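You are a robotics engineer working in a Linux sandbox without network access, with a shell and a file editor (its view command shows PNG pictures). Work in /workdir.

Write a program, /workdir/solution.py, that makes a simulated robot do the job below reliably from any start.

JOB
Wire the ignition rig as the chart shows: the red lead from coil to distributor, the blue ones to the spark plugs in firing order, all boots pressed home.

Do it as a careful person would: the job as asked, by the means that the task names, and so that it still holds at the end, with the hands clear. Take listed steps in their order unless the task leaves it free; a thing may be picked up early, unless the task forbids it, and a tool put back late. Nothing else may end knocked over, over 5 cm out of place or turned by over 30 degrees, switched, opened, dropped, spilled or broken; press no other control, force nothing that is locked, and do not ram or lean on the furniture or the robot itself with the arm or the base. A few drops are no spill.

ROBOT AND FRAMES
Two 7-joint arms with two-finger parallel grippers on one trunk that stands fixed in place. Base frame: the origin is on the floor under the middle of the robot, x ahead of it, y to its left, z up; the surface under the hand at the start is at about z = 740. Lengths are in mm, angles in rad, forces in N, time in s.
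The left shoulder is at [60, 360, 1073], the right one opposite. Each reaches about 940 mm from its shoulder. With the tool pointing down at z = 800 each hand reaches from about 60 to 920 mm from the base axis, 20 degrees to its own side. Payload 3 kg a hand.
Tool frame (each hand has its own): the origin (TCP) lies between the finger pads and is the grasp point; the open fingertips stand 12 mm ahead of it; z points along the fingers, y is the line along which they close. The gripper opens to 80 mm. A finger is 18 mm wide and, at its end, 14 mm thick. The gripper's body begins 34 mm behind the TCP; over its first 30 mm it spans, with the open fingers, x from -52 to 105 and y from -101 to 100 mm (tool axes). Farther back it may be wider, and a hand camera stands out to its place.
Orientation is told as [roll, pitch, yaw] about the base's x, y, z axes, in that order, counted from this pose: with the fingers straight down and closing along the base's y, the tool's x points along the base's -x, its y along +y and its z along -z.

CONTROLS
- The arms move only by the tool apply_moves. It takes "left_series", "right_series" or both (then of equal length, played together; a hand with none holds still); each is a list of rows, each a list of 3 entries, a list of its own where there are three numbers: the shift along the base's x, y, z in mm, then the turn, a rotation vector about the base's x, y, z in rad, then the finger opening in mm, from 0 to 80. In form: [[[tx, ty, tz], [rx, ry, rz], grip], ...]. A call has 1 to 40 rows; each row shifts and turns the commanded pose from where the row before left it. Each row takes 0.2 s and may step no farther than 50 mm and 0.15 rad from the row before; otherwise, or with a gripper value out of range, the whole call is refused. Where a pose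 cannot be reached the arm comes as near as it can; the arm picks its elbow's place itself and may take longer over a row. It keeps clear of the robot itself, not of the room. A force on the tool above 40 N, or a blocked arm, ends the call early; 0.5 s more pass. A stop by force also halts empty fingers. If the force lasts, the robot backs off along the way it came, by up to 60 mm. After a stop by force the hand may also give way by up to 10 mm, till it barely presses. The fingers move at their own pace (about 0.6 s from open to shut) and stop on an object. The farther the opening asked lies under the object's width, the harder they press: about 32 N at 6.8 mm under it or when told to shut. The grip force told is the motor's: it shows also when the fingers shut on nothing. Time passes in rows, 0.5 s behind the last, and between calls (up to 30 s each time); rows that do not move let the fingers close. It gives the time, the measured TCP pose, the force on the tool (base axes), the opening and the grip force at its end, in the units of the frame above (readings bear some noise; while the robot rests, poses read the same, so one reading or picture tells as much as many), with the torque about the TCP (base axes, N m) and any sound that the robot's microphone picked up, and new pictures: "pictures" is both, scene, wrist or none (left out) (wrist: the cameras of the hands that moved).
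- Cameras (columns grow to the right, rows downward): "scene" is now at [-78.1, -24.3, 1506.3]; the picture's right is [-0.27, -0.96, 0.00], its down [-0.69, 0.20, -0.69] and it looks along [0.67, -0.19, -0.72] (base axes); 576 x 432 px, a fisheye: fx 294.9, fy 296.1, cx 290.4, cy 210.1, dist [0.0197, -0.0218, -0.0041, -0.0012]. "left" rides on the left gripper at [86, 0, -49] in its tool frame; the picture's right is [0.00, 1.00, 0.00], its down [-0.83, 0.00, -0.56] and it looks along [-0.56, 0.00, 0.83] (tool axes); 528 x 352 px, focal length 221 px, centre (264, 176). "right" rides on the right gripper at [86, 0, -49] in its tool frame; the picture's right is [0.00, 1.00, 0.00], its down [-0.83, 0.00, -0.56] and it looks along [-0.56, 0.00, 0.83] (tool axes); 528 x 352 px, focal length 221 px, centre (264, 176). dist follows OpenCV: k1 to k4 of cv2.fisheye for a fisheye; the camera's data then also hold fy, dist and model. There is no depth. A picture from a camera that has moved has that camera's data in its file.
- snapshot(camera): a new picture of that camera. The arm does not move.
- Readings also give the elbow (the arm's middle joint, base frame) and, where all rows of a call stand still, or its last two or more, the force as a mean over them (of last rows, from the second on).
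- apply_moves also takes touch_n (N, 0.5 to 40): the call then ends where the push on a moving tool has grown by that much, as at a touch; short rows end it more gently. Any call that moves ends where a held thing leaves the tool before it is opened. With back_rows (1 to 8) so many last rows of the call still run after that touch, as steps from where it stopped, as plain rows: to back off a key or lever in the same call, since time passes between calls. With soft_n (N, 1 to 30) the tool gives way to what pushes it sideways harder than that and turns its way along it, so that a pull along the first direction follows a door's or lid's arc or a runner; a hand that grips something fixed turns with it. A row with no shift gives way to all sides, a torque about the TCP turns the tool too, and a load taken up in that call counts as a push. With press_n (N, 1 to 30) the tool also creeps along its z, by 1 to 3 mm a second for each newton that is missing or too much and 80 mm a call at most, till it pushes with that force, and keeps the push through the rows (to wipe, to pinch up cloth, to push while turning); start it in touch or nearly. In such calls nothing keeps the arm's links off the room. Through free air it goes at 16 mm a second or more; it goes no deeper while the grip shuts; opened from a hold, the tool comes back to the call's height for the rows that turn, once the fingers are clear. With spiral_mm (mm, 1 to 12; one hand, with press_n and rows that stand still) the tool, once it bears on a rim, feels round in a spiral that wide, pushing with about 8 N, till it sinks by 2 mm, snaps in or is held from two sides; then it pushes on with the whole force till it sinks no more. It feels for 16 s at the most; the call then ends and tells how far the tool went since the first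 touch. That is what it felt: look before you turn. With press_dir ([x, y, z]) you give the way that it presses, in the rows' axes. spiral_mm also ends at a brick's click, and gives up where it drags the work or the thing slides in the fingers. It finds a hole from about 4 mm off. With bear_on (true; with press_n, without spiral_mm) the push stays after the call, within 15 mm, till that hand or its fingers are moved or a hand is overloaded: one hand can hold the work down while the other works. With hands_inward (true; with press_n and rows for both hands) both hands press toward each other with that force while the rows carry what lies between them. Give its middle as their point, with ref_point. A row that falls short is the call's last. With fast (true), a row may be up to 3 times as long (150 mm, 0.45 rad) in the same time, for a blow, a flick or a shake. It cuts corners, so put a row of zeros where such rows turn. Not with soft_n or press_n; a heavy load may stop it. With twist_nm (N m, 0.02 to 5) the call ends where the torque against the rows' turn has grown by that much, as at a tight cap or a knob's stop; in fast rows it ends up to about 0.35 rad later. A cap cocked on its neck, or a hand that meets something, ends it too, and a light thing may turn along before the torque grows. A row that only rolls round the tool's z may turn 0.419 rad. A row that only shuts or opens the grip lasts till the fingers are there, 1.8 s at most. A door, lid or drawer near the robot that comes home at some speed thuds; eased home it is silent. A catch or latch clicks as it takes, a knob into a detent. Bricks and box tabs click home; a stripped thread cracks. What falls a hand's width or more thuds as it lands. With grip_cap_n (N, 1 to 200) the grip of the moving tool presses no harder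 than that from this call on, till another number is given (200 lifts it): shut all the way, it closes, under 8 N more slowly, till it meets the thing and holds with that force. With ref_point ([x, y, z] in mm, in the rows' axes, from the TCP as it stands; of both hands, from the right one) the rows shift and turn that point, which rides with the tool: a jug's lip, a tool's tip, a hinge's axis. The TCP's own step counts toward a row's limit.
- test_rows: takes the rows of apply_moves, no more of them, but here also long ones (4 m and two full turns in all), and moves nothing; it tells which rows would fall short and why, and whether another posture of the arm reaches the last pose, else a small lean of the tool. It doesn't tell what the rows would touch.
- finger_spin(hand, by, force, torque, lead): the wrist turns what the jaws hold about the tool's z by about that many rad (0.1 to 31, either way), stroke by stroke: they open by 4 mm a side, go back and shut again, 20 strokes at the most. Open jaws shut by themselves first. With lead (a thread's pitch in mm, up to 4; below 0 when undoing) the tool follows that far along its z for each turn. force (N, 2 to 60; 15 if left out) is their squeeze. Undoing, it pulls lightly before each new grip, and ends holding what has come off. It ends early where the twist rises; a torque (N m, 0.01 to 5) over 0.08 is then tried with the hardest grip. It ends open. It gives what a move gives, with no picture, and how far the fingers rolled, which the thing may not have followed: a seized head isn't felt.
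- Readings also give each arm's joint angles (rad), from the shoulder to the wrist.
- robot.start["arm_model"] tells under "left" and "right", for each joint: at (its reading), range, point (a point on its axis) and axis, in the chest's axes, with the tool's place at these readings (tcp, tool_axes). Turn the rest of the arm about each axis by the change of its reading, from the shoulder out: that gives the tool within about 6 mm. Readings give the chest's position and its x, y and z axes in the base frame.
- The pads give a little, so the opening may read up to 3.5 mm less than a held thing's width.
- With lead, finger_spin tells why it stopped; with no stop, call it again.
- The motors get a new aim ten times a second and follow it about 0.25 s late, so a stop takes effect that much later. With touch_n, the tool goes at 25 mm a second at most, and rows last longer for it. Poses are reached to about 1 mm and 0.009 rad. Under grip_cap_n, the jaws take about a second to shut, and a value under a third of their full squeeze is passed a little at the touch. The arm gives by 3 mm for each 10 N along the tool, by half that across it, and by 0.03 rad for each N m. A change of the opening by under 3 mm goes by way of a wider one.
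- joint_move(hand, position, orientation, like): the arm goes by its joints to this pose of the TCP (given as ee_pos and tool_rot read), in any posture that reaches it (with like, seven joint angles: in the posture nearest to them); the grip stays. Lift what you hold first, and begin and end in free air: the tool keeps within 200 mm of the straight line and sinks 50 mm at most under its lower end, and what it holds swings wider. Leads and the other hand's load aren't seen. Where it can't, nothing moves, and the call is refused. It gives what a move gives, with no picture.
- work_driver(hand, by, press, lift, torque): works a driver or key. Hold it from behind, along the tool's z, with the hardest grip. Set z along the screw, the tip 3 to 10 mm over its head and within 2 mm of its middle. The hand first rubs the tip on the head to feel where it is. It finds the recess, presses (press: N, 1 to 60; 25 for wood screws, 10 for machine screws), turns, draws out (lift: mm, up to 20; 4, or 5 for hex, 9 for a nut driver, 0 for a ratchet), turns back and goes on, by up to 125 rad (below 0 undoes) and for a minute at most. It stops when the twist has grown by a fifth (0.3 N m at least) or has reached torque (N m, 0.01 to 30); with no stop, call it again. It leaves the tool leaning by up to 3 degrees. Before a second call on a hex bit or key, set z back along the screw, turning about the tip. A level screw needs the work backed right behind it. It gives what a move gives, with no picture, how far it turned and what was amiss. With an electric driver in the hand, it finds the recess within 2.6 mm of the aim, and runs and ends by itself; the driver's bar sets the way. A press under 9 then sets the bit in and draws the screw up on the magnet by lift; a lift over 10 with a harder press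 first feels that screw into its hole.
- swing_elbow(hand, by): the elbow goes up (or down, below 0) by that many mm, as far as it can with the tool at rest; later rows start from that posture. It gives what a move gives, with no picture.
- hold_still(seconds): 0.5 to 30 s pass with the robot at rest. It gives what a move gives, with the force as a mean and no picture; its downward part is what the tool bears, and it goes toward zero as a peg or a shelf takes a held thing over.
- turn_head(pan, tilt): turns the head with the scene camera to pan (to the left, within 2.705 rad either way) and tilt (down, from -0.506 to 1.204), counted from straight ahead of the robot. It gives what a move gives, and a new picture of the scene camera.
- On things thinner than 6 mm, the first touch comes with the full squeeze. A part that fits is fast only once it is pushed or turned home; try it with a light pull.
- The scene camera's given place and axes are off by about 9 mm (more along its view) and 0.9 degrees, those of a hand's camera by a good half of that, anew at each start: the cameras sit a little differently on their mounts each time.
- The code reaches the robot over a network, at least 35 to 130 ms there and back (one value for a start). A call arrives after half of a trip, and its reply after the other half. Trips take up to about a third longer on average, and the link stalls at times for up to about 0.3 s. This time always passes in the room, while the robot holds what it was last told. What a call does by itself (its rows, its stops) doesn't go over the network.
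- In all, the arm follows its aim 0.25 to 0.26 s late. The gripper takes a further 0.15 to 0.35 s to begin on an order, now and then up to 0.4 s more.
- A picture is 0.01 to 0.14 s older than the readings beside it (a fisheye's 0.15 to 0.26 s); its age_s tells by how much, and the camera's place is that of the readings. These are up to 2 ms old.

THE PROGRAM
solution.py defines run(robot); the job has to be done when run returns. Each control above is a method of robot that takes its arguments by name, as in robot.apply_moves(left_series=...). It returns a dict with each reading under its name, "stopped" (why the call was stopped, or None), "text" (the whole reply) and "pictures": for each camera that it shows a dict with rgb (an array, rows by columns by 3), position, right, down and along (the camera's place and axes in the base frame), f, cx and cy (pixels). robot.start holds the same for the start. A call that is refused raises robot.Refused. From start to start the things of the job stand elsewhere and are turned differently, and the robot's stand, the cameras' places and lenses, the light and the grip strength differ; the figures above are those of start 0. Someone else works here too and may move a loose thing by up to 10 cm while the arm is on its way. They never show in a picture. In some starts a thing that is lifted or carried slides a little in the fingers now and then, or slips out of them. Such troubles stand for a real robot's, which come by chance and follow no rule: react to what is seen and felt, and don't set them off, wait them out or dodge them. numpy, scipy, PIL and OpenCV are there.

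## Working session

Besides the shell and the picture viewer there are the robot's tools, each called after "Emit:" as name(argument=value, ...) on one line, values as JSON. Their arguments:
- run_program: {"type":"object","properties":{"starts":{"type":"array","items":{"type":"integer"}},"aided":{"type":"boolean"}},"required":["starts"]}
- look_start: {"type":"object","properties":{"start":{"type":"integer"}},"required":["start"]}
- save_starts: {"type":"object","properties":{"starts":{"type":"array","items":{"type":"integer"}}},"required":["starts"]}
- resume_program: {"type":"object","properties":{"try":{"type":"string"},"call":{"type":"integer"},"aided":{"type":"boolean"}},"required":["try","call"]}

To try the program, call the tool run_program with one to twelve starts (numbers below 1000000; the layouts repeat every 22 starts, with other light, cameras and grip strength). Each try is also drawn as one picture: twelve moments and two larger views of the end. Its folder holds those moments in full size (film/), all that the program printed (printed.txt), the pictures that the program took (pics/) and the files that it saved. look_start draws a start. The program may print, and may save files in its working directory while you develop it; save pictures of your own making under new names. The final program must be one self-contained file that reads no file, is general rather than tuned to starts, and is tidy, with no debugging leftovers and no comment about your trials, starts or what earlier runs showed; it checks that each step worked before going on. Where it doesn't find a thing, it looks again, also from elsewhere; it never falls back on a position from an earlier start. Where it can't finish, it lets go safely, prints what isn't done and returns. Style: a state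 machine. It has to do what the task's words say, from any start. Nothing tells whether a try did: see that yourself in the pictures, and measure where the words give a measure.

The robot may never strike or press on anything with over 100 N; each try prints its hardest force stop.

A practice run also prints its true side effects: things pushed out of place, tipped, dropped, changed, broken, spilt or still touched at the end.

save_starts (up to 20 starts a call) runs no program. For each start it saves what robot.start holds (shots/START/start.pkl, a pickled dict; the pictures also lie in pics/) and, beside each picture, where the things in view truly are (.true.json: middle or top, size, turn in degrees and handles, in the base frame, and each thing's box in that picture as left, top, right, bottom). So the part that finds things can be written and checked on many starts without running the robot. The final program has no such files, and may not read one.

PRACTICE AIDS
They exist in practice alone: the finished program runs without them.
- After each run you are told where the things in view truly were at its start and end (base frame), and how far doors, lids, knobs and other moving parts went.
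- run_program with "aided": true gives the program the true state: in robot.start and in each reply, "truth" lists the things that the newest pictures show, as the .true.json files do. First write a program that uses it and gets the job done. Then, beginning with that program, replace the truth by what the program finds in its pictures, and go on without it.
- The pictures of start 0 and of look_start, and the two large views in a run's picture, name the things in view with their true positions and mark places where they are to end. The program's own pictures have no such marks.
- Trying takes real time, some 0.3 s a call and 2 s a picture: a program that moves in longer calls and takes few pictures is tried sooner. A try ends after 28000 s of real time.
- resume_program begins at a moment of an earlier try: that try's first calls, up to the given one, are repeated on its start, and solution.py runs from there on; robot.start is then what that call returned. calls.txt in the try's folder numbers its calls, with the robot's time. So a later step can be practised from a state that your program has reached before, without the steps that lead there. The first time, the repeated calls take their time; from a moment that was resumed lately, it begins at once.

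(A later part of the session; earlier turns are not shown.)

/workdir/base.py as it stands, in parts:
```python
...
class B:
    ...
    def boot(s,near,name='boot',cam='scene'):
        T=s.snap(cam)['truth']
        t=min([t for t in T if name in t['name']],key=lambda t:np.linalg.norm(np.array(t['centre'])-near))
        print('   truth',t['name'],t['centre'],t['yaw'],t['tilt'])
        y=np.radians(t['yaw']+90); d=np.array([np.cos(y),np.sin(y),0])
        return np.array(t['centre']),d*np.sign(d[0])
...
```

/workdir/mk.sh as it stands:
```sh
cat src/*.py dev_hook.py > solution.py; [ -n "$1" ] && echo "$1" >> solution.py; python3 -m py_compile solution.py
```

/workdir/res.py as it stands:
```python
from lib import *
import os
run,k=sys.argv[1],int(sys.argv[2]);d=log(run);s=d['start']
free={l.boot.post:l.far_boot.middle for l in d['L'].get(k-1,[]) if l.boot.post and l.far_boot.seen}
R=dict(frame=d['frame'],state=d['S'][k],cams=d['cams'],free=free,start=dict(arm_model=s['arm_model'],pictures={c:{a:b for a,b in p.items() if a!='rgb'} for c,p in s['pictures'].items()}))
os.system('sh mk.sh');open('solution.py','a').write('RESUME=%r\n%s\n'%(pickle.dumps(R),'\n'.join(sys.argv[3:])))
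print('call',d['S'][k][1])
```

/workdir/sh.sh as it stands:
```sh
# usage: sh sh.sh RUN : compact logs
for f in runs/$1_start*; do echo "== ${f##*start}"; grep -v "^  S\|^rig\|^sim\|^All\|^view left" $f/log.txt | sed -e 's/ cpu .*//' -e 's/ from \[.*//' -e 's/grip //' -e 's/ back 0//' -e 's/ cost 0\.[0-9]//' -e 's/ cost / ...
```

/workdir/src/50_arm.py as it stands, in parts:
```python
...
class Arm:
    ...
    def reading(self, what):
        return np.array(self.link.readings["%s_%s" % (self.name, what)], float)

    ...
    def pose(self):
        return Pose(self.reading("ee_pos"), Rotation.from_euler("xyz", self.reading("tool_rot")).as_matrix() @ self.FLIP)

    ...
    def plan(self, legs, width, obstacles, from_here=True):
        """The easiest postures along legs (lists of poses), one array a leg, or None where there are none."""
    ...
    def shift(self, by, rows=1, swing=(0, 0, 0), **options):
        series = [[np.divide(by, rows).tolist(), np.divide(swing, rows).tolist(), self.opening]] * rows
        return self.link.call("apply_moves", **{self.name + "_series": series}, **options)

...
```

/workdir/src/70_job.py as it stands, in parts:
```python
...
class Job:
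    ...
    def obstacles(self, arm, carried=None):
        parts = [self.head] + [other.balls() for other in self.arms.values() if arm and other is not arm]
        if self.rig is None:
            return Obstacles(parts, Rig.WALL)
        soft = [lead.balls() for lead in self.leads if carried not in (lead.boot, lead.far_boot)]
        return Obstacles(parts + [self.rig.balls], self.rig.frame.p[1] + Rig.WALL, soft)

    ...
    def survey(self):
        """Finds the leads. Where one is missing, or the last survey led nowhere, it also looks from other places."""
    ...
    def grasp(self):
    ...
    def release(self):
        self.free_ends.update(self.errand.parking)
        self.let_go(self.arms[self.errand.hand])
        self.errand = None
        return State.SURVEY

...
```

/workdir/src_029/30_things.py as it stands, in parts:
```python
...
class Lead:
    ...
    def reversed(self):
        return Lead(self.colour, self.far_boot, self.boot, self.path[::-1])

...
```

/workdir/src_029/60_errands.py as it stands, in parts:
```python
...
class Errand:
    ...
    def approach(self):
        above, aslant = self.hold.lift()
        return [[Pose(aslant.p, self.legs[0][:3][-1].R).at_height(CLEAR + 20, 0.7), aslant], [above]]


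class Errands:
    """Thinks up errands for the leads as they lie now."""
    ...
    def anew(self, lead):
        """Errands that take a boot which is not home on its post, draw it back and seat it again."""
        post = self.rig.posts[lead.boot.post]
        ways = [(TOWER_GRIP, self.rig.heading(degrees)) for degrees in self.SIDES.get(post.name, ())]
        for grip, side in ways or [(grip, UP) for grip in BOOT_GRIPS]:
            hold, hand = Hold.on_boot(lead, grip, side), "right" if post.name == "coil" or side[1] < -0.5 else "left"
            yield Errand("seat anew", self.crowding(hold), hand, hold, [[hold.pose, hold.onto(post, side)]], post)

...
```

Emit:
run_program(starts=[89,90,91,94,96,98,99,101,103,104,106,107])

```text
start 89: the program ran to its end; ended at 1449 s after 911 calls; force stops 0; side effects: none; picture: runs/029_start89/film.png
truly, at the start (base frame, mm): blue ignition lead middle [289.0, 136.0, 744.0]; black tower boot middle [424.0, 158.0, 749.0], turned -67.0 degrees; orange plug boot middle [392.0, 216.0, 748.0], turned -67.0 degrees; blue ignition lead middle [308.0, -26.0, 746.0]; black tower boot middle [447.0, -34.0, 749.0], turned -78.0 degrees; orange plug boot middle [418.0, 50.0, 750.0], turned -71.0 degrees; blue ignition lead middle [423.0, 37.0, 744.0]; black tower boot middle [540.0, -34.0, 749.0], turned -108.0 degrees; orange plug boot middle [553.0, 31.0, 748.0], turned -108.0 degrees; blue ignition lead middle [398.0, -218.0, 746.0]; black tower boot middle [530.0, -187.0, 749.0], turned -64.0 degrees; orange plug boot middle [499.0, -136.0, 748.0], turned -65.0 degrees; red ignition lead middle [436.0, -283.0, 747.0]; black tower boot middle [533.0, -376.0, 749.0], turned -122.0 degrees; black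 tower boot middle [557.0, -329.0, 750.0], turned -124.0 degrees; wiring chart middle [794.0, 55.0, 873.0], turned -97.0 degrees
truly, at the end (base frame, mm): blue ignition lead middle [494.0, 10.0, 847.0]; black tower boot middle [584.0, -87.0, 861.0], turned -5.0 degrees; orange plug boot middle [560.0, 164.0, 785.0], turned -88.0 degrees; blue ignition lead middle [540.0, -15.0, 855.0]; black tower boot middle [629.0, -87.0, 860.0], turned 10.0 degrees; orange plug boot middle [560.0, 73.0, 785.0], turned -90.0 degrees; blue ignition lead middle [508.0, -62.0, 867.0]; black tower boot middle [629.0, -132.0, 860.0], turned 169.0 degrees; orange plug boot middle [560.0, 27.0, 785.0], turned -90.0 degrees; blue ignition lead middle [493.0, -8.0, 862.0]; black tower boot middle [584.0, -132.0, 860.0], turned 175.0 degrees; orange plug boot middle [560.0, 119.0, 785.0], turned -89.0 degrees; red ignition lead middle [498.0, -143.0, 861.0]; black tower boot middle [607.0, -110.0, 860.0], turned 178.0 degrees; black tower boot middle [567.0, -229.0, 785.0], turned -92.0 degrees
All five leads are wired and pressed home.
sim 1448 real 1247 cpu 121 setbacks 0 errands 16

start 90: the program ran to its end; ended at 1423 s after 914 calls; force stops 0; side effects: none; picture: runs/029_start90/film.png
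truly, at the start (base frame, mm): blue ignition lead middle [332.0, 336.0, 744.0]; black tower boot middle [419.0, 231.0, 749.0], turned -127.0 degrees; orange plug boot middle [453.0, 288.0, 748.0], turned -127.0 degrees; blue ignition lead middle [391.0, 133.0, 744.0]; black tower boot middle [524.0, 101.0, 749.0], turned -90.0 degrees; orange plug boot middle [517.0, 167.0, 748.0], turned -90.0 degrees; blue ignition lead middle [327.0, 11.0, 744.0]; black tower boot middle [459.0, -22.0, 749.0], turned -90.0 degrees; orange plug boot middle [453.0, 44.0, 748.0], turned -90.0 degrees; blue ignition lead middle [386.0, -114.0, 744.0]; black tower boot middle [518.0, -149.0, 749.0], turned -91.0 degrees; orange plug boot middle [513.0, -83.0, 748.0], turned -91.0 degrees; red ignition lead middle [446.0, -316.0, 744.0]; black tower boot middle [580.0, -308.0, 749.0], turned -72.0 degrees; black tower boot middle [560.0, -245.0, 749.0], turned -72.0 degrees; wiring chart middle [800.0, 78.0, 873.0], turned -87.0 degrees
truly, at the end (base frame, mm): blue ignition lead middle [508.0, -13.0, 864.0]; black tower boot middle [629.0, -82.0, 860.0], turned 159.0 degrees; orange plug boot middle [560.0, 77.0, 785.0], turned -90.0 degrees; blue ignition lead middle [494.0, 42.0, 861.0]; black tower boot middle [584.0, -82.0, 860.0], turned 173.0 degrees; orange plug boot middle [560.0, 169.0, 785.0], turned -89.0 degrees; blue ignition lead middle [493.0, 61.0, 847.0]; black tower boot middle [584.0, -37.0, 861.0], turned -6.0 degrees; orange plug boot middle [560.0, 214.0, 785.0], turned -88.0 degrees; blue ignition lead middle [539.0, 36.0, 854.0]; black tower boot middle [629.0, -37.0, 860.0], turned 9.0 degrees; orange plug boot middle [560.0, 123.0, 785.0], turned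 -90.0 degrees; red ignition lead middle [498.0, -92.0, 859.0]; black tower boot middle [607.0, -60.0, 860.0], turned 178.0 degrees; black tower boot middle [567.0, -180.0, 785.0], turned -91.0 degrees
All five leads are wired and pressed home.
sim 1423 real 1261 cpu 134 setbacks 4 errands 16

start 91: the program ran to its end; ended at 1466 s after 921 calls; force stops 0; side effects: none; picture: runs/029_start91/film.png
truly, at the start (base frame, mm): blue ignition lead middle [358.0, 255.0, 744.0]; black tower boot middle [494.0, 255.0, 749.0], turned -76.0 degrees; orange plug boot middle [472.0, 318.0, 748.0], turned -76.0 degrees; blue ignition lead middle [457.0, 203.0, 744.0]; black tower boot middle [585.0, 194.0, 749.0], turned -92.0 degrees; orange plug boot middle [581.0, 260.0, 748.0], turned -91.0 degrees; blue ignition lead middle [458.0, 94.0, 744.0]; black tower boot middle [590.0, 60.0, 749.0], turned -91.0 degrees; orange plug boot middle [585.0, 126.0, 748.0], turned -91.0 degrees; blue ignition lead middle [493.0, -54.0, 744.0]; black tower boot middle [628.0, -75.0, 749.0], turned -85.0 degrees; orange plug boot middle [615.0, -10.0, 748.0], turned -85.0 degrees; red ignition lead middle [421.0, -226.0, 744.0]; black tower boot middle [550.0, -189.0, 749.0], turned -60.0 degrees; black tower boot middle [516.0, -132.0, 749.0], turned -60.0 degrees
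truly, at the end (base frame, mm): blue ignition lead middle [606.0, 39.0, 865.0]; black tower boot middle [729.0, -31.0, 861.0], turned 165.0 degrees; orange plug boot middle [660.0, 127.0, 785.0], turned -90.0 degrees; blue ignition lead middle [590.0, 86.0, 860.0]; black tower boot middle [684.0, -32.0, 860.0], turned 174.0 degrees; orange plug boot middle [660.0, 219.0, 785.0], turned -90.0 degrees; blue ignition lead middle [634.0, 91.0, 858.0]; black tower boot middle [729.0, 13.0, 861.0], turned 19.0 degrees; orange plug boot middle [660.0, 173.0, 785.0], turned -90.0 degrees; blue ignition lead middle [596.0, 115.0, 856.0]; black tower boot middle [684.0, 13.0, 860.0], turned -21.0 degrees; orange plug boot middle [660.0, 265.0, 785.0], turned -88.0 degrees; red ignition lead middle [599.0, -42.0, 859.0]; black tower boot middle [707.0, -10.0, 860.0], turned 176.0 degrees; black tower boot middle [667.0, -129.0, 785.0], turned -91.0 degrees
All five leads are wired and pressed home.
sim 1466 real 1289 cpu 128 setbacks 2 errands 16

start 94: the program ran to its end; ended at 1445 s after 968 calls; force stops 0; side effects: none; picture: runs/029_start94/film.png
truly, at the start (base frame, mm): blue ignition lead middle [382.0, 252.0, 744.0]; black tower boot middle [516.0, 281.0, 749.0], turned -64.0 degrees; orange plug boot middle [480.0, 338.0, 748.0], turned -64.0 degrees; blue ignition lead middle [337.0, 132.0, 744.0]; black tower boot middle [472.0, 108.0, 749.0], turned -86.0 degrees; orange plug boot middle [461.0, 173.0, 748.0], turned -86.0 degrees; blue ignition lead middle [345.0, 37.0, 744.0]; black tower boot middle [468.0, -21.0, 749.0], turned -102.0 degrees; orange plug boot middle [475.0, 45.0, 748.0], turned -102.0 degrees; blue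 ignition lead middle [413.0, -191.0, 750.0]; black tower boot middle [534.0, -124.0, 751.0], turned -49.0 degrees; orange plug boot middle [476.0, -76.0, 748.0], turned -44.0 degrees; red ignition lead middle [441.0, -206.0, 746.0]; black tower boot middle [532.0, -306.0, 749.0], turned -124.0 degrees; black tower boot middle [571.0, -243.0, 749.0], turned -120.0 degrees; wiring chart middle [784.0, 52.0, 873.0], turned -86.0 degrees
truly, at the end (base frame, mm): blue ignition lead middle [508.0, -13.0, 865.0]; black tower boot middle [629.0, -82.0, 860.0], turned 163.0 degrees; orange plug boot middle [560.0, 77.0, 785.0], turned -89.0 degrees; blue ignition lead middle [494.0, 60.0, 844.0]; black tower boot middle [584.0, -36.0, 861.0], turned -3.0 degrees; orange plug boot middle [560.0, 214.0, 785.0], turned -88.0 degrees; blue ignition lead middle [538.0, 33.0, 851.0]; black tower boot middle [629.0, -37.0, 861.0], turned 5.0 degrees; orange plug boot middle [560.0, 123.0, 785.0], turned -90.0 degrees; blue ignition lead middle [492.0, 42.0, 859.0]; black tower boot middle [584.0, -82.0, 860.0], turned 177.0 degrees; orange plug boot middle [560.0, 169.0, 785.0], turned -90.0 degrees; red ignition lead middle [499.0, -94.0, 860.0]; black tower boot middle [607.0, -60.0, 860.0], turned 175.0 degrees; black tower boot middle [567.0, -180.0, 785.0], turned -90.0 degrees
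All five leads are wired and pressed home.
sim 1445 real 1328 cpu 134 setbacks 0 errands 15

start 96: the program ran to its end; ended at 1379 s after 861 calls; force stops 0; side effects: none; picture: runs/029_start96/film.png
truly, at the start (base frame, mm): blue ignition lead middle [608.0, 83.0, 744.0]; black tower boot middle [738.0, 126.0, 749.0], turned -58.0 degrees; orange plug boot middle [697.0, 178.0, 748.0], turned -58.0 degrees; blue ignition lead middle [420.0, -117.0, 744.0]; black tower boot middle [557.0, -143.0, 749.0], turned -87.0 degrees; orange plug boot middle [539.0, -54.0, 753.0], turned -76.0 degrees; blue ignition lead middle [520.0, -63.0, 746.0]; black tower boot middle [634.0, -136.0, 749.0], turned -110.0 degrees; orange plug boot middle [649.0, -81.0, 748.0], turned -111.0 degrees; blue ignition lead middle [529.0, -206.0, 744.0]; black tower boot middle [650.0, -269.0, 749.0], turned -104.0 degrees; orange plug boot middle [659.0, -204.0, 748.0], turned -104.0 degrees; red ignition lead middle [630.0, -393.0, 744.0]; black tower boot middle [728.0, -484.0, 749.0], turned -119.0 degrees; black tower boot middle [759.0, -426.0, 749.0], turned -119.0 degrees
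truly, at the end (base frame, mm): blue ignition lead middle [646.0, -96.0, 841.0]; black tower boot middle [734.0, -187.0, 860.0], turned -6.0 degrees; orange plug boot middle [710.0, 64.0, 785.0], turned -88.0 degrees; blue ignition lead middle [642.0, -109.0, 858.0]; black tower boot middle [734.0, -232.0, 860.0], turned 173.0 degrees; orange plug boot middle [710.0, 19.0, 785.0], turned -90.0 degrees; blue ignition lead middle [657.0, -149.0, 865.0]; black tower boot middle [779.0, -232.0, 860.0], turned 164.0 degrees; orange plug boot middle [710.0, -73.0, 785.0], turned -90.0 degrees; blue ignition lead middle [686.0, -115.0, 851.0]; black tower boot middle [779.0, -186.0, 862.0], turned 26.0 degrees; orange plug boot middle [710.0, -27.0, 785.0], turned -90.0 degrees; red ignition lead middle [646.0, -242.0, 857.0]; black tower boot middle [756.0, -210.0, 861.0], turned 180.0 degrees; black tower boot middle [717.0, -330.0, 785.0], turned -91.0 degrees
All five leads are wired and pressed home.
sim 1378 real 1167 cpu 111 setbacks 0 errands 14

start 98: the program ran to its end; ended at 1669 s after 1050 calls; force stops 0; side effects: none; picture: runs/029_start98/film.png
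truly, at the start (base frame, mm): blue ignition lead middle [396.0, 221.0, 744.0]; black tower boot middle [528.0, 184.0, 749.0], turned -92.0 degrees; orange plug boot middle [523.0, 250.0, 748.0], turned -92.0 degrees; blue ignition lead middle [335.0, 59.0, 744.0]; black tower boot middle [471.0, 70.0, 749.0], turned -72.0 degrees; orange plug boot middle [444.0, 130.0, 748.0], turned -72.0 degrees; blue ignition lead middle [342.0, -40.0, 744.0]; black tower boot middle [474.0, -76.0, 749.0], turned -92.0 degrees; orange plug boot middle [469.0, -9.0, 748.0], turned -92.0 degrees; blue ignition lead middle [394.0, -139.0, 744.0]; black tower boot middle [517.0, -186.0, 749.0], turned -96.0 degrees; orange plug boot middle [525.0, -138.0, 748.0], turned -102.0 degrees; red ignition lead middle [381.0, -307.0, 746.0]; black tower boot middle [501.0, -333.0, 750.0], turned 67.0 degrees; black tower boot middle [511.0, -306.0, 749.0], turned 98.0 degrees; wiring chart middle [782.0, 8.0, 873.0], turned -88.0 degrees
truly, at the end (base frame, mm): blue ignition lead middle [507.0, -64.0, 862.0]; black tower boot middle [629.0, -132.0, 860.0], turned 164.0 degrees; orange plug boot middle [560.0, 27.0, 785.0], turned -90.0 degrees; blue ignition lead middle [538.0, -15.0, 855.0]; black tower boot middle [629.0, -87.0, 861.0], turned 9.0 degrees; orange plug boot middle [560.0, 73.0, 785.0], turned -90.0 degrees; blue ignition lead middle [494.0, 10.0, 848.0]; black tower boot middle [584.0, -87.0, 860.0], turned -5.0 degrees; orange plug boot middle [560.0, 164.0, 785.0], turned -88.0 degrees; blue ignition lead middle [494.0, -10.0, 862.0]; black tower boot middle [584.0, -133.0, 860.0], turned 170.0 degrees; orange plug boot middle [560.0, 119.0, 785.0], turned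 -90.0 degrees; red ignition lead middle [499.0, -145.0, 863.0]; black tower boot middle [566.0, -230.0, 785.0], turned 88.0 degrees; black tower boot middle [607.0, -110.0, 860.0], turned 1.0 degrees
All five leads are wired and pressed home.
sim 1669 real 1469 cpu 153 setbacks 1 errands 18

start 99: the program ran to its end; ended at 1581 s after 1025 calls; force stops 0; side effects: none; picture: runs/029_start99/film.png
truly, at the start (base frame, mm): blue ignition lead middle [353.0, 309.0, 744.0]; black tower boot middle [489.0, 292.0, 749.0], turned -84.0 degrees; orange plug boot middle [474.0, 357.0, 748.0], turned -84.0 degrees; blue ignition lead middle [478.0, 129.0, 747.0]; black tower boot middle [622.0, 94.0, 750.0], turned -90.0 degrees; orange plug boot middle [582.0, 223.0, 748.0], turned -66.0 degrees; blue ignition lead middle [405.0, 66.0, 747.0]; black tower boot middle [535.0, 25.0, 749.0], turned -96.0 degrees; orange plug boot middle [532.0, 74.0, 748.0], turned -98.0 degrees; blue ignition lead middle [443.0, -79.0, 744.0]; black tower boot middle [579.0, -93.0, 749.0], turned -82.0 degrees; orange plug boot middle [564.0, -29.0, 748.0], turned -82.0 degrees; red ignition lead middle [500.0, -234.0, 744.0]; black tower boot middle [628.0, -199.0, 749.0], turned -60.0 degrees; black tower boot middle [596.0, -141.0, 749.0], turned -60.0 degrees; wiring chart middle [851.0, 107.0, 873.0], turned -95.0 degrees
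truly, at the end (base frame, mm): blue ignition lead middle [587.0, 86.0, 854.0]; black tower boot middle [679.0, 13.0, 861.0], turned 11.0 degrees; orange plug boot middle [610.0, 173.0, 785.0], turned -90.0 degrees; blue ignition lead middle [545.0, 93.0, 865.0]; black tower boot middle [634.0, -32.0, 860.0], turned 166.0 degrees; orange plug boot middle [610.0, 219.0, 785.0], turned -90.0 degrees; blue ignition lead middle [557.0, 36.0, 865.0]; black tower boot middle [679.0, -32.0, 860.0], turned 170.0 degrees; orange plug boot middle [610.0, 127.0, 785.0], turned -90.0 degrees; blue ignition lead middle [544.0, 111.0, 849.0]; black tower boot middle [634.0, 13.0, 861.0], turned -14.0 degrees; orange plug boot middle [610.0, 265.0, 785.0], turned -88.0 degrees; red ignition lead middle [548.0, -47.0, 862.0]; black tower boot middle [657.0, -10.0, 860.0], turned 178.0 degrees; black tower boot middle [617.0, -130.0, 785.0], turned -91.0 degrees
All five leads are wired and pressed home.
sim 1581 real 1325 cpu 138 setbacks 2 errands 18

start 101: the program ran to its end; ended at 1215 s after 768 calls; force stops 0; side effects: none; picture: runs/029_start101/film.png
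truly, at the start (base frame, mm): blue ignition lead middle [348.0, 134.0, 744.0]; black tower boot middle [482.0, 162.0, 749.0], turned -64.0 degrees; orange plug boot middle [447.0, 219.0, 748.0], turned -64.0 degrees; blue ignition lead middle [325.0, 3.0, 744.0]; black tower boot middle [451.0, 57.0, 749.0], turned -53.0 degrees; orange plug boot middle [406.0, 105.0, 748.0], turned -53.0 degrees; blue ignition lead middle [405.0, 41.0, 752.0]; black tower boot middle [517.0, -11.0, 749.0], turned -115.0 degrees; orange plug boot middle [539.0, 51.0, 748.0], turned -113.0 degrees; blue ignition lead middle [360.0, -159.0, 744.0]; black tower boot middle [496.0, -165.0, 749.0], turned -79.0 degrees; orange plug boot middle [477.0, -102.0, 748.0], turned -79.0 degrees; red ignition lead middle [347.0, -319.0, 744.0]; black tower boot middle [480.0, -312.0, 749.0], turned -73.0 degrees; black tower boot middle [461.0, -249.0, 749.0], turned -73.0 degrees; wiring chart middle [809.0, 6.0, 873.0], turned -94.0 degrees
truly, at the end (base frame, mm): blue ignition lead middle [508.0, -64.0, 863.0]; black tower boot middle [629.0, -132.0, 860.0], turned 160.0 degrees; orange plug boot middle [560.0, 27.0, 785.0], turned -90.0 degrees; blue ignition lead middle [492.0, -7.0, 865.0]; black tower boot middle [584.0, -132.0, 860.0], turned -180.0 degrees; orange plug boot middle [560.0, 119.0, 785.0], turned -89.0 degrees; blue ignition lead middle [561.0, -46.0, 864.0]; black tower boot middle [630.0, -87.0, 861.0], turned -8.0 degrees; orange plug boot middle [560.0, 73.0, 785.0], turned -89.0 degrees; blue ignition lead middle [485.0, 29.0, 854.0]; black tower boot middle [584.0, -87.0, 860.0], turned -8.0 degrees; orange plug boot middle [560.0, 165.0, 785.0], turned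 -89.0 degrees; red ignition lead middle [498.0, -142.0, 857.0]; black tower boot middle [606.0, -110.0, 860.0], turned -180.0 degrees; black tower boot middle [567.0, -230.0, 785.0], turned -91.0 degrees
All five leads are wired and pressed home.
sim 1215 real 1128 cpu 101 setbacks 0 errands 13

start 103: the program ran to its end; ended at 1611 s after 1089 calls; force stops 1, the hardest at 40 N; side effects: none; picture: runs/029_start103/film.png
truly, at the start (base frame, mm): blue ignition lead middle [342.0, 256.0, 744.0]; black tower boot middle [476.0, 226.0, 749.0], turned -89.0 degrees; orange plug boot middle [467.0, 292.0, 748.0], turned -89.0 degrees; blue ignition lead middle [304.0, 9.0, 744.0]; black tower boot middle [435.0, 28.0, 749.0], turned -67.0 degrees; orange plug boot middle [415.0, 77.0, 748.0], turned -72.0 degrees; blue ignition lead middle [403.0, 105.0, 747.0]; black tower boot middle [528.0, 58.0, 749.0], turned -100.0 degrees; orange plug boot middle [532.0, 124.0, 748.0], turned -100.0 degrees; blue ignition lead middle [348.0, -60.0, 748.0]; black tower boot middle [456.0, -145.0, 749.0], turned -116.0 degrees; orange plug boot middle [471.0, -90.0, 748.0], turned -120.0 degrees; red ignition lead middle [395.0, -166.0, 744.0]; black tower boot middle [490.0, -247.0, 749.0], turned -128.0 degrees; black tower boot middle [530.0, -195.0, 749.0], turned -128.0 degrees; car battery middle [810.0, -450.0, 835.0], turned -96.0 degrees
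truly, at the end (base frame, mm): blue ignition lead middle [507.0, -14.0, 866.0]; black tower boot middle [629.0, -82.0, 860.0], turned 172.0 degrees; orange plug boot middle [560.0, 77.0, 785.0], turned -90.0 degrees; blue ignition lead middle [495.0, 43.0, 865.0]; black tower boot middle [584.0, -82.0, 860.0], turned 176.0 degrees; orange plug boot middle [560.0, 169.0, 785.0], turned -90.0 degrees; blue ignition lead middle [496.0, 59.0, 853.0]; black tower boot middle [584.0, -37.0, 860.0], turned -1.0 degrees; orange plug boot middle [560.0, 215.0, 785.0], turned -88.0 degrees; blue ignition lead middle [537.0, 37.0, 856.0]; black tower boot middle [629.0, -37.0, 861.0], turned 13.0 degrees; orange plug boot middle [560.0, 123.0, 785.0], turned -90.0 degrees; red ignition lead middle [501.0, -113.0, 871.0]; black tower boot middle [606.0, -60.0, 861.0], turned 178.0 degrees; black tower boot middle [567.0, -180.0, 785.0], turned -91.0 degrees
All five leads are wired and pressed home.
sim 1611 real 1384 cpu 148 setbacks 2 errands 18

start 104: the program ran to its end; ended at 1530 s after 1019 calls; force stops 0; side effects: none; picture: runs/029_start104/film.png
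truly, at the start (base frame, mm): blue ignition lead middle [434.0, 208.0, 744.0]; black tower boot middle [567.0, 242.0, 749.0], turned -62.0 degrees; orange plug boot middle [530.0, 297.0, 748.0], turned -62.0 degrees; blue ignition lead middle [280.0, -43.0, 744.0]; black tower boot middle [417.0, -41.0, 749.0], turned -76.0 degrees; orange plug boot middle [394.0, 21.0, 748.0], turned -76.0 degrees; blue ignition lead middle [396.0, -35.0, 746.0]; black tower boot middle [527.0, -63.0, 749.0], turned -92.0 degrees; orange plug boot middle [523.0, 3.0, 748.0], turned -92.0 degrees; blue ignition lead middle [279.0, -174.0, 746.0]; black tower boot middle [407.0, -166.0, 757.0], turned 83.0 degrees; orange plug boot middle [399.0, -147.0, 749.0], turned 113.0 degrees; red ignition lead middle [316.0, -281.0, 744.0]; black tower boot middle [450.0, -305.0, 749.0], turned -89.0 degrees; black tower boot middle [440.0, -260.0, 749.0], turned -97.0 degrees; wiring chart middle [815.0, 6.0, 873.0], turned -88.0 degrees
truly, at the end (base frame, mm): blue ignition lead middle [508.0, -63.0, 866.0]; black tower boot middle [629.0, -132.0, 860.0], turned 163.0 degrees; orange plug boot middle [560.0, 27.0, 785.0], turned -90.0 degrees; blue ignition lead middle [494.0, -8.0, 860.0]; black tower boot middle [585.0, -132.0, 860.0], turned 166.0 degrees; orange plug boot middle [560.0, 119.0, 785.0], turned -90.0 degrees; blue ignition lead middle [535.0, -15.0, 854.0]; black tower boot middle [629.0, -87.0, 861.0], turned 14.0 degrees; orange plug boot middle [560.0, 73.0, 785.0], turned -90.0 degrees; blue ignition lead middle [494.0, 10.0, 846.0]; black tower boot middle [584.0, -87.0, 860.0], turned -4.0 degrees; orange plug boot middle [560.0, 165.0, 785.0], turned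 -88.0 degrees; red ignition lead middle [499.0, -144.0, 860.0]; black tower boot middle [607.0, -110.0, 860.0], turned 178.0 degrees; black tower boot middle [567.0, -230.0, 785.0], turned -91.0 degrees
All five leads are wired and pressed home.
sim 1530 real 1430 cpu 146 setbacks 1 errands 16

start 106: the program ran to its end; ended at 1481 s after 960 calls; force stops 0; side effects: none; picture: runs/029_start106/film.png
truly, at the start (base frame, mm): blue ignition lead middle [545.0, 255.0, 744.0]; black tower boot middle [648.0, 165.0, 749.0], turned -117.0 degrees; orange plug boot middle [673.0, 227.0, 748.0], turned -117.0 degrees; blue ignition lead middle [440.0, 107.0, 746.0]; black tower boot middle [565.0, 75.0, 749.0], turned 68.0 degrees; orange plug boot middle [562.0, 125.0, 750.0], turned 105.0 degrees; blue ignition lead middle [520.0, 14.0, 744.0]; black tower boot middle [632.0, -65.0, 749.0], turned -113.0 degrees; orange plug boot middle [648.0, -1.0, 748.0], turned -112.0 degrees; blue ignition lead middle [472.0, -184.0, 744.0]; black tower boot middle [611.0, -196.0, 749.0], turned -83.0 degrees; orange plug boot middle [589.0, -133.0, 748.0], turned -83.0 degrees; red ignition lead middle [413.0, -292.0, 744.0]; black tower boot middle [544.0, -312.0, 749.0], turned -85.0 degrees; black tower boot middle [540.0, -250.0, 749.0], turned -85.0 degrees; wiring chart middle [896.0, 104.0, 873.0], turned -89.0 degrees
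truly, at the end (base frame, mm): blue ignition lead middle [607.0, -62.0, 862.0]; black tower boot middle [729.0, -131.0, 861.0], turned 159.0 degrees; orange plug boot middle [660.0, 27.0, 785.0], turned -90.0 degrees; blue ignition lead middle [593.0, 13.0, 850.0]; black tower boot middle [684.0, -87.0, 860.0], turned -21.0 degrees; orange plug boot middle [660.0, 165.0, 785.0], turned -88.0 degrees; blue ignition lead middle [593.0, -7.0, 865.0]; black tower boot middle [684.0, -132.0, 860.0], turned 175.0 degrees; orange plug boot middle [660.0, 119.0, 785.0], turned -89.0 degrees; blue ignition lead middle [635.0, -11.0, 858.0]; black tower boot middle [729.0, -87.0, 861.0], turned 11.0 degrees; orange plug boot middle [660.0, 73.0, 785.0], turned -90.0 degrees; red ignition lead middle [598.0, -145.0, 861.0]; black tower boot middle [707.0, -110.0, 860.0], turned 180.0 degrees; black tower boot middle [667.0, -230.0, 785.0], turned -91.0 degrees
All five leads are wired and pressed home.
sim 1481 real 1264 cpu 122 setbacks 1 errands 16

start 107: the program ran to its end; ended at 1198 s after 764 calls; force stops 0; side effects: none; picture: runs/029_start107/film.png
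truly, at the start (base frame, mm): blue ignition lead middle [499.0, 244.0, 744.0]; black tower boot middle [636.0, 247.0, 749.0], turned -75.0 degrees; orange plug boot middle [612.0, 309.0, 748.0], turned -75.0 degrees; blue ignition lead middle [403.0, 75.0, 744.0]; black tower boot middle [538.0, 93.0, 749.0], turned -69.0 degrees; orange plug boot middle [508.0, 152.0, 748.0], turned -69.0 degrees; blue ignition lead middle [517.0, 68.0, 746.0]; black tower boot middle [652.0, 42.0, 750.0], turned -79.0 degrees; orange plug boot middle [633.0, 106.0, 748.0], turned -79.0 degrees; blue ignition lead middle [464.0, -122.0, 744.0]; black tower boot middle [598.0, -96.0, 749.0], turned -65.0 degrees; orange plug boot middle [567.0, -42.0, 748.0], turned -68.0 degrees; red ignition lead middle [391.0, -234.0, 746.0]; black tower boot middle [520.0, -258.0, 750.0], turned 66.0 degrees; black tower boot middle [504.0, -300.0, 750.0], turned 73.0 degrees; wiring chart middle [921.0, 72.0, 873.0], turned -90.0 degrees
truly, at the end (base frame, mm): blue ignition lead middle [608.0, -15.0, 862.0]; black tower boot middle [729.0, -82.0, 860.0], turned 161.0 degrees; orange plug boot middle [660.0, 77.0, 785.0], turned -90.0 degrees; blue ignition lead middle [594.0, 45.0, 866.0]; black tower boot middle [684.0, -83.0, 860.0], turned 174.0 degrees; orange plug boot middle [660.0, 169.0, 785.0], turned -90.0 degrees; blue ignition lead middle [636.0, 49.0, 852.0]; black tower boot middle [729.0, -37.0, 861.0], turned 2.0 degrees; orange plug boot middle [660.0, 123.0, 785.0], turned -90.0 degrees; blue ignition lead middle [590.0, 66.0, 852.0]; black tower boot middle [684.0, -37.0, 860.0], turned -8.0 degrees; orange plug boot middle [660.0, 214.0, 785.0], turned -88.0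 degrees; red ignition lead middle [600.0, -92.0, 861.0]; black tower boot middle [667.0, -180.0, 785.0], turned 89.0 degrees; black tower boot middle [707.0, -60.0, 860.0], turned -2.0 degrees
All five leads are wired and pressed home.
sim 1198 real 1009 cpu 97 setbacks 0 errands 13
```

```bash
cd /workdir && sh sh.sh 029 | cut -c1-2500
```

```text
== 101
E1 aside left -0.20;E2 aside c2.9;E3 aside c2.3;E4 coil R;E5 centre;E6 plug 2;E7 plug 4;E8 plug 3;E9 plug 1 left 0.05 c1.5;E10 near left c10.3; #582 spiral ['the left tool went since the first touch: [-0.5, 0.1, -2.2]', 'stopped in row 5 (left hand): it sank and bears again, or is held from two sides;E11 far left c6.5; #624 apply_moves in row 8 (left hand): the force on the tool changed by as much; #635 spiral ['the left tool went since the first touch: [0.5, 0.5, -8.0]', 'stopped in row 5 (left hand): it sank and bears again, or is held from two sides; #638 spiral ['the left tool went since the first touch: [0.2, 2.6, -11.7]', 'stopped in row 5 (left hand): it sank and bears again, or is held from two sides;E12 far right c5.6;E13 near right c7.0;
== 103
E1 aside left -0.20;E2 aside c1.9;E3 make room left -0.20 c1.9;E4 aside c6.6;E5 make room c1.3;E6 aside c2.4;E7 coil R;E8 centre;E9 plug 2;E10 plug 4;E11 plug 3; #606 joint_move (left hand): the held thing left the tool;carry: stopped (left hand): the held thing left the tool;E12 plug 3 left 0.05 c1.5;E13 plug 1; #712 joint_move heard=thud stopped=stopped (left hand): the held thing left the tool;carry: stopped (left hand): the held thing left the tool;E14 plug 1;E15 near left c5.7; #811 apply_moves in row 8 (left hand): the force on the tool changed by as much; #816 refused [-1.13, 0.64, 1.37, 2.71, -1.78, 0.04, -2.44] [-0.83, -0.18, 1.38, 2.85, -0.52, -0.47, -2.44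] [420. 63. 953.]; #827 refused [-1.16, 0.38, 1.56, 2.62, -1.77, 0.04, -1.74] [-0.99, -0.04, 1.37, 2.7, -1.29, -0.34, -2.04] [408. 69. 944.]; #829 refused [-1.17, 0.38, 1.56, 2.63, -1.77, 0.04, -1.74] [-0.82, -0.03, 1.2, 2.71, -1.27, -0.33, -2.06] [408. 69. 944.]; #831 refused [-1.15, 0.39, 1.55, 2.62, -1.78, 0.05, -1.74] [-0.83, -0.18, 1.38, 2.85, -0.52, -0.47, -2.44] [420. 63. 953.]; #833 refused [-1.18, 0.6, 1.66, 2.64, -2.12, 0.37, -1.32] [-0.55, -0.08, 1.17, 2.87, -0.26, -0.44, -2.69] [420. 63. 953.]; #835 refused [-1.18, 0.59, 1.66, 2.63, -2.1, 0.36, -1.33] [-0.25, -0.05, 0.9, 2.88, -0.16, -0.44, -2.79] [420. 63. 953.]; #837 refused [-1.18, 0.59, 1.66, 2.63, -2.1, 0.35, -1.34] [0.04, -0.04, 0.62, 2.88, -0.1, -0.44, -2.84] [420. 63. 953.]; #839 refused [-1.18, 0.59, 1.66, 2.63, -2.1, 0.35, -1.34] [0.31, -0.14, 0.41, 2.71, 0.2, 0.14, -2.94] [431. 57. 962.];E16 far left;E17 far right;E18 near right c1.0;
== 104
E1 uncross -1 left 0.05 back 106 c3.9;E2 aside c1.9;E3 aside left -0.20 c2.6;E4 make room left -0.20 c2.7;E5 coil R;E6 centre;E7 plug 2;E8 plug 4;E9 plug 3; #508 refused [-1.06, 0.1, 0.59, 2.56, -0.07, 0.44, -3.54] [0.67, -0.34, -1.15, 2.53, -0.41, 0.74, -3.34] [471. 558. 969.];E10 turn over by 1.4 left -0.20;E11 plug 1 left 0.05 c1.5;E12 near left c2.4; #795 spiral ['the left tool went since the first touch: [-0.9, 1.1, -9.5]', 'stopped in row 5 (left hand): it sank and bears again, or is held from two sides;E13 far left; #839 apply_moves in row 4 (left hand): the held thing left the tool;carry: the fingers stand 0.1 mm apart, not 18;E14 far left c1.3;E15 far right;E16 near right c3.5;
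== 106
E1 uncross -1 ;E2 aside left -0.20;E3 make room c1.9; #198 joint_move (left hand): the held thing left the tool;carry: stopped (left hand): the held thing left the tool;E4 make room c1.9;E5 aside left 0.05 back 43 c8.3;E6 coil R;E7 centre;E8 plug 2;E9 plug 4;E10 plug 3;E11 turn over by 1.4 left -0.20;E12 plug 1;E13 near left;E14 far left;E15 far right;E16 near right c7.4;
== 107
E1 aside ;E2 aside c1.8;E3 aside c2.4;E4 coil R;E5 centre;E6 plug 2;E7 plug 4;E8 plug 3;E9 plug 1;E10 near left;E11 far left;E12 far right;E13 near right c2.1;
== 89
E1 aside ;E2 aside c2.9;E3 aside c3.8;E4 aside R c2.3;E5 aside right -0.20 c2.7;E6 aside c6.2;E7 coil R;E8 centre;E9 plug 2;E10 plug 4;E11 plug 3;E12 plug 1 left 0.05 c1.5;E13 near left c3.2; #731 spiral ['the left tool went since the first touch: [-0.6, 0.1, -1.8]', 'stopped in row 5 (left hand): it sank and bears again, or is held from two sides;E14 far left;E15 far right;E16 near right c2.1;
== 90
E1 aside left -0.20;E2 aside c1.3;E3 coil R;E4 centre;E5 plug 2;E6 plug 4 left 0.05 c1.5; #347 apply_moves in row 2 (left hand): the force on the tool changed by as much;carry: the fingers stand 0.0 mm apart, not 16;E7 plug 4; #388 refused [1.06, -0.85, -0.97, 2.75, -0.79, 0.98, -3.0] [1.01, -1.3, -1.26, 2.93, -1.4, 0.82, -2.81] [ 426. 309. 1003.]; #400 refused [0.1, 0.06, -0.25, 2.52, -2.44, -0.41, -1.41] [0.99, -0.99, -1.52, 2.94, -1.81, 0.24, -2.64] [426. 309. 968.]; #410 refused [1.0, -0.67, -1.44, 2.84, -2.05, -0.04, -2.24] [0.99, -0.78, -1.47, 2.89, -1.89, 0.05, -2.46] [426. 309. 968.]; #412 refused [1.0, -0.67, -1.44, 2.84, -2.05, -0.04, -2.24] [0.99, -0.99, -1.52, 2.94, -1.81, 0.24, -2.64] [426. 309. 968.]; #414 refused [0.98, -0.67, -1.43, 2.84, -2.04, -0.05, -2.24] [1.01, -1.29, -1.28, 2.93, -1.39, 0.8, -2.84] [426. 309.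 999.]; #416 refused [0.23, -0.24, -0.44, 2.59, -2.41, -0.46, -1.4] [1.04, -1.07, -1.11, 2.86, -1.08, 0.87, -2.91] [426. 309. 999.]; #418 refused [0.35, -0.15, -0.36, 2.41, -2.86, -0.57, -0.81] [1.09, -0.89, -1.01, 2.75, -0.84, 1.0, -2.99] [426. 309. 999.];carry: joint_move was refused: it found no way there; nothing moved;E8 plug 4 left -0.20 c2.8;E9 plug 3; #528 joint_move (left hand): the held thing left the tool;carry: stopped (left hand): the held thing left the tool;E10 plug 3 left 0.05 c1.5;E11 plug 1;E12 near left;E13 far left;E14 far right c3.1;E15 near right c7.7; #836 apply_moves in row 4 (right hand): the held thing left the tool;carry: the fingers stand 0.0 mm apart, not 18;E16 near right c9.2;
== 91
E1 aside left -0.20;E2 aside c1.3; #136 joint_move (left hand): the held thing left the tool;carry: stopped (left hand): the held thing left the tool;E3 aside c1.3;E4 aside c2.3;E5 coil R;E6 centre; #344 spiral ['the right tool went since the first touch: [2.9, -12.3, -11.9]', 'stopped in row 5 (right hand): it sank and bears again, or is held from two sides; #347 spiral ['the right tool went since the first touch: [4.5, -13.2, -13.1]', 'stopped in row 5 (right hand): it sank and bears again, or is held from two sides; #350 spiral ['the right tool went since the first touch: [4.3, -11.8, -9.7]', 'stopped in row 5 (right hand): it sank and bears again, or is held from two sides;seat: the boot does not go home on the centre; #356 force right [1.1, -3.0, 5.7] [-239, -324, 29]; #357 force right [0.3, -3.3, 5.6] [-239, -324, 29];E7 centre;E8 plug 2;E9 plug 4;E10 plug 3;E11 plug 1;E12 near left c6.1; #683 apply_moves in row 8 (left hand): the force on the tool changed by as much;E13 far left c5.3; #735 apply_moves in row 8 (left hand): the force on the tool changed by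 as much;E14 far right;E15 draw by cable left -0.05 back 106 c3.0;E16 near right;
== 94
E1 aside left -0.20;E2 aside c1.2;E3 aside c2.2;E4 aside R c2.5;E5 aside c6.2;E6 coil R;E7 centre;E8 plug 2;E9 plug 4;E10 plug 3;E11 plug 1 left 0.05 c1.5;E12 near left c1.2; #700 refused [-0.07, 0.3, 0.53, 2.49, -1.99, -0.12, -1.8] [1.77, 0.08, -1.4, 2.78, -1.26, -0.42, -2.34] [378. 81. 918.];E13 far left c2.3;E14 far right;E15 near right c15.2;
== 96
E1 aside left 0.05 back 55 c2.9;E2 aside left -0.20 c1.5;E3 aside c1.8;E4 aside R c2.1;E5 coil R;E6 centre;E7 plug 2;E8 plug 4;E9 plug 3;E10 plug 1;E11 near left;E12 far left; #728 force left [-2.2, -10.1, -2.5] [6, 109, 164];E13 far right;E14 near right c7.3;
== 98
E1 aside left -0.20;E2 aside c1.6;E3 make room left -0.20 c1.0;E4 make room c1.3;E5 aside c2.4;E6 aside c7.9;E7 uncross +1 right 0.05 back 118 c4.3; #391 refused [0.56, 0.42, -0.63, 2.46, -2.39, -0.37, -0.91] [1.16, -0.2, -1.42, 2.92, -1.45, 0.08, -2.16] [ 390. -325. 855.]; #393 refused [0.56, 0.1, -0.67, 2.64, -2.45, -0.22, -0.95] [0.72, -0.22, -0.66, 2.82, -0.25, 0.68, -3.04] [ 389. -325. 881.]; #395 refused [0.66, 0.27, -0.64, 2.38, -2.86, -0.57, -0.39] [1.2, -0.35, -1.33, 2.91, -0.89, 0.42, -2.61] [ 390. -325. 855.]; #397 refused [0.71, 0.29, -0.72, 2.43, -2.71, -0.48, -0.55] [1.13, -0.36, -1.12, 2.8, -0.52, 0.75, -2.84] [ 389. -325. 881.];carry: joint_move was refused: it found no way there; nothing moved; #405 refused [0.52, 0.43, -0.59, 2.47, -2.36, -0.35, -0.94] [1.12, -0.07, -1.36, 2.92, -1.4, -0.04, -2.16] [ 390. -324. 851.]; #413 refused [1.07, 0.13, -1.27, 2.77, -1.9, -0.23, -1.58] [1.12, -0.07, -1.36, 2.92, -1.4, -0.04, -2.16] [ 390. -324. 851.];E8 uncross +1 right 0.05 back 106 c4.1;E9 coil R;E10 centre;E11 plug 2;E12 plug 4;E13 plug 3;E14 plug 1;E15 near left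; #870 spiral ['the left tool went since the first touch: [-0.6, -0.1, -2.8]', 'stopped in row 5 (left hand): it sank and bears again, or is held from two sides;E16 far left;E17 far right;E18 near right c6.2;
== 99
E1 aside left -0.20;E2 aside c1.3;E3 aside c3.8; #192 apply_moves in row 4 (left hand): the held thing left the tool;carry: the fingers stand 0.0 mm apart, not 18;E4 aside c3.8; #235 joint_move heard=thud stopped=None; #236 joint_move (left hand): the held thing left the tool;carry: stopped (left hand): the held thing left the tool;E5 aside c3.8;E6 make room left -0.20 c2.0;E7 make room c2.9;E8 aside left 0.05 back 55 c8.6;E9 coil R;E10 centre;E11 plug 2;E12 plug 4;E13 plug 3;E14 plug 1 left 0.05 c1.5;E15 near left c3.9; #837 refused [-0.2, 0.02, 0.57, 2.83, -0.51, -0.46, -2.78] [0.63, -0.1, -0.06, 2.69, 0.26, 0.13, -3.21] [475. 107. 959.];E16 far left c1.4;E17 far right c1.4;E18 near right c2.0;
```

```bash
cd /workdir && export OMP_NUM_THREADS=1 && cat > pre2.txt <<'E'
LIMITS=4,22
def PRE(J):
  for P in ('plug 1','near right'):
    J.survey();E=Errands(J.rig,J.leads,J.obstacles(None),[])
    lead=[e for l in J.leads for e in (l,l.reversed()) if e.boot.post==P][0]
    for e in sorted(E.anew(lead),key=lambda e:e.cost):
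        a=J.arms[e.hand];e.routes=a.plan(e.approach()+e.legs,e.hold.opening,J.obstacles(a),from_here=False)
        if e.routes: break
    J.errand=e;J.grasp();ax=e.post.axis
    def tell(t,r): print('   ',t,'out %.2f F %.1f'%((p0-a.pose.p)@ax,a.reading('force')@ax),r.get('heard'))
    p0=a.pose.p;tell('start',a.shift([0,0,0],3))
    for n in (8,12,17,24):
        for i in range(n): tell('pull',a.shift(-0.5*ax,1))
        for i in range(n+8): tell('push',a.shift(0.5*ax,1))
        tell('ease',a.shift(-4*ax,4))
    J.release();J.errands+=1
E
python res.py 025_start87 14 "$(cat pre2.txt)"
```

```text
call 819
```

Emit:
resume_program(try="025_start87", call=819, aided=true)

```text
start 87: the program ran to its end; ended at 1638 s after 420 calls; force stops 0; side effects: none; picture: runs/030_start87/film.png
truly, at the start (base frame, mm): blue ignition lead middle [443.0, 274.0, 744.0]; black tower boot middle [563.0, 208.0, 749.0], turned -105.0 degrees; orange plug boot middle [574.0, 274.0, 748.0], turned -105.0 degrees; blue ignition lead middle [392.0, 96.0, 744.0]; black tower boot middle [527.0, 73.0, 749.0], turned -86.0 degrees; orange plug boot middle [516.0, 138.0, 748.0], turned -86.0 degrees; blue ignition lead middle [385.0, -59.0, 744.0]; black tower boot middle [522.0, -62.0, 749.0], turned -78.0 degrees; orange plug boot middle [501.0, 1.0, 748.0], turned -78.0 degrees; blue ignition lead middle [454.0, -189.0, 744.0]; black tower boot middle [587.0, -171.0, 749.0], turned -67.0 degrees; orange plug boot middle [563.0, -119.0, 748.0], turned -72.0 degrees; red ignition lead middle [450.0, -277.0, 750.0]; black tower boot middle [559.0, -342.0, 750.0], turned 50.0 degrees; black tower boot middle [569.0, -318.0, 751.0], turned 80.0 degrees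; wiring chart middle [832.0, 29.0, 873.0], turned -90.0 degrees
truly, at the end (base frame, mm): blue ignition lead middle [558.0, -64.0, 865.0]; black tower boot middle [679.0, -132.0, 860.0], turned 164.0 degrees; orange plug boot middle [610.0, 27.0, 785.0], turned -90.0 degrees; blue ignition lead middle [585.0, -13.0, 854.0]; black tower boot middle [679.0, -87.0, 861.0], turned 14.0 degrees; orange plug boot middle [610.0, 73.0, 785.0], turned -90.0 degrees; blue ignition lead middle [544.0, 12.0, 847.0]; black tower boot middle [634.0, -87.0, 860.0], turned -2.0 degrees; orange plug boot middle [610.0, 165.0, 785.0], turned -89.0 degrees; blue ignition lead middle [542.0, -8.0, 861.0]; black tower boot middle [634.0, -132.0, 861.0], turned 179.0 degrees; orange plug boot middle [610.0, 119.0, 785.0], turned -90.0 degrees; red ignition lead middle [551.0, -139.0, 859.0]; black tower boot middle [617.0, -230.0, 785.0], turned 88.0 degrees; black tower boot middle [657.0, -110.0, 860.0], turned -1.0 degrees
All five leads are wired and pressed home.
sim 1638 real 270 cpu 21 setbacks 0 errands 16
```

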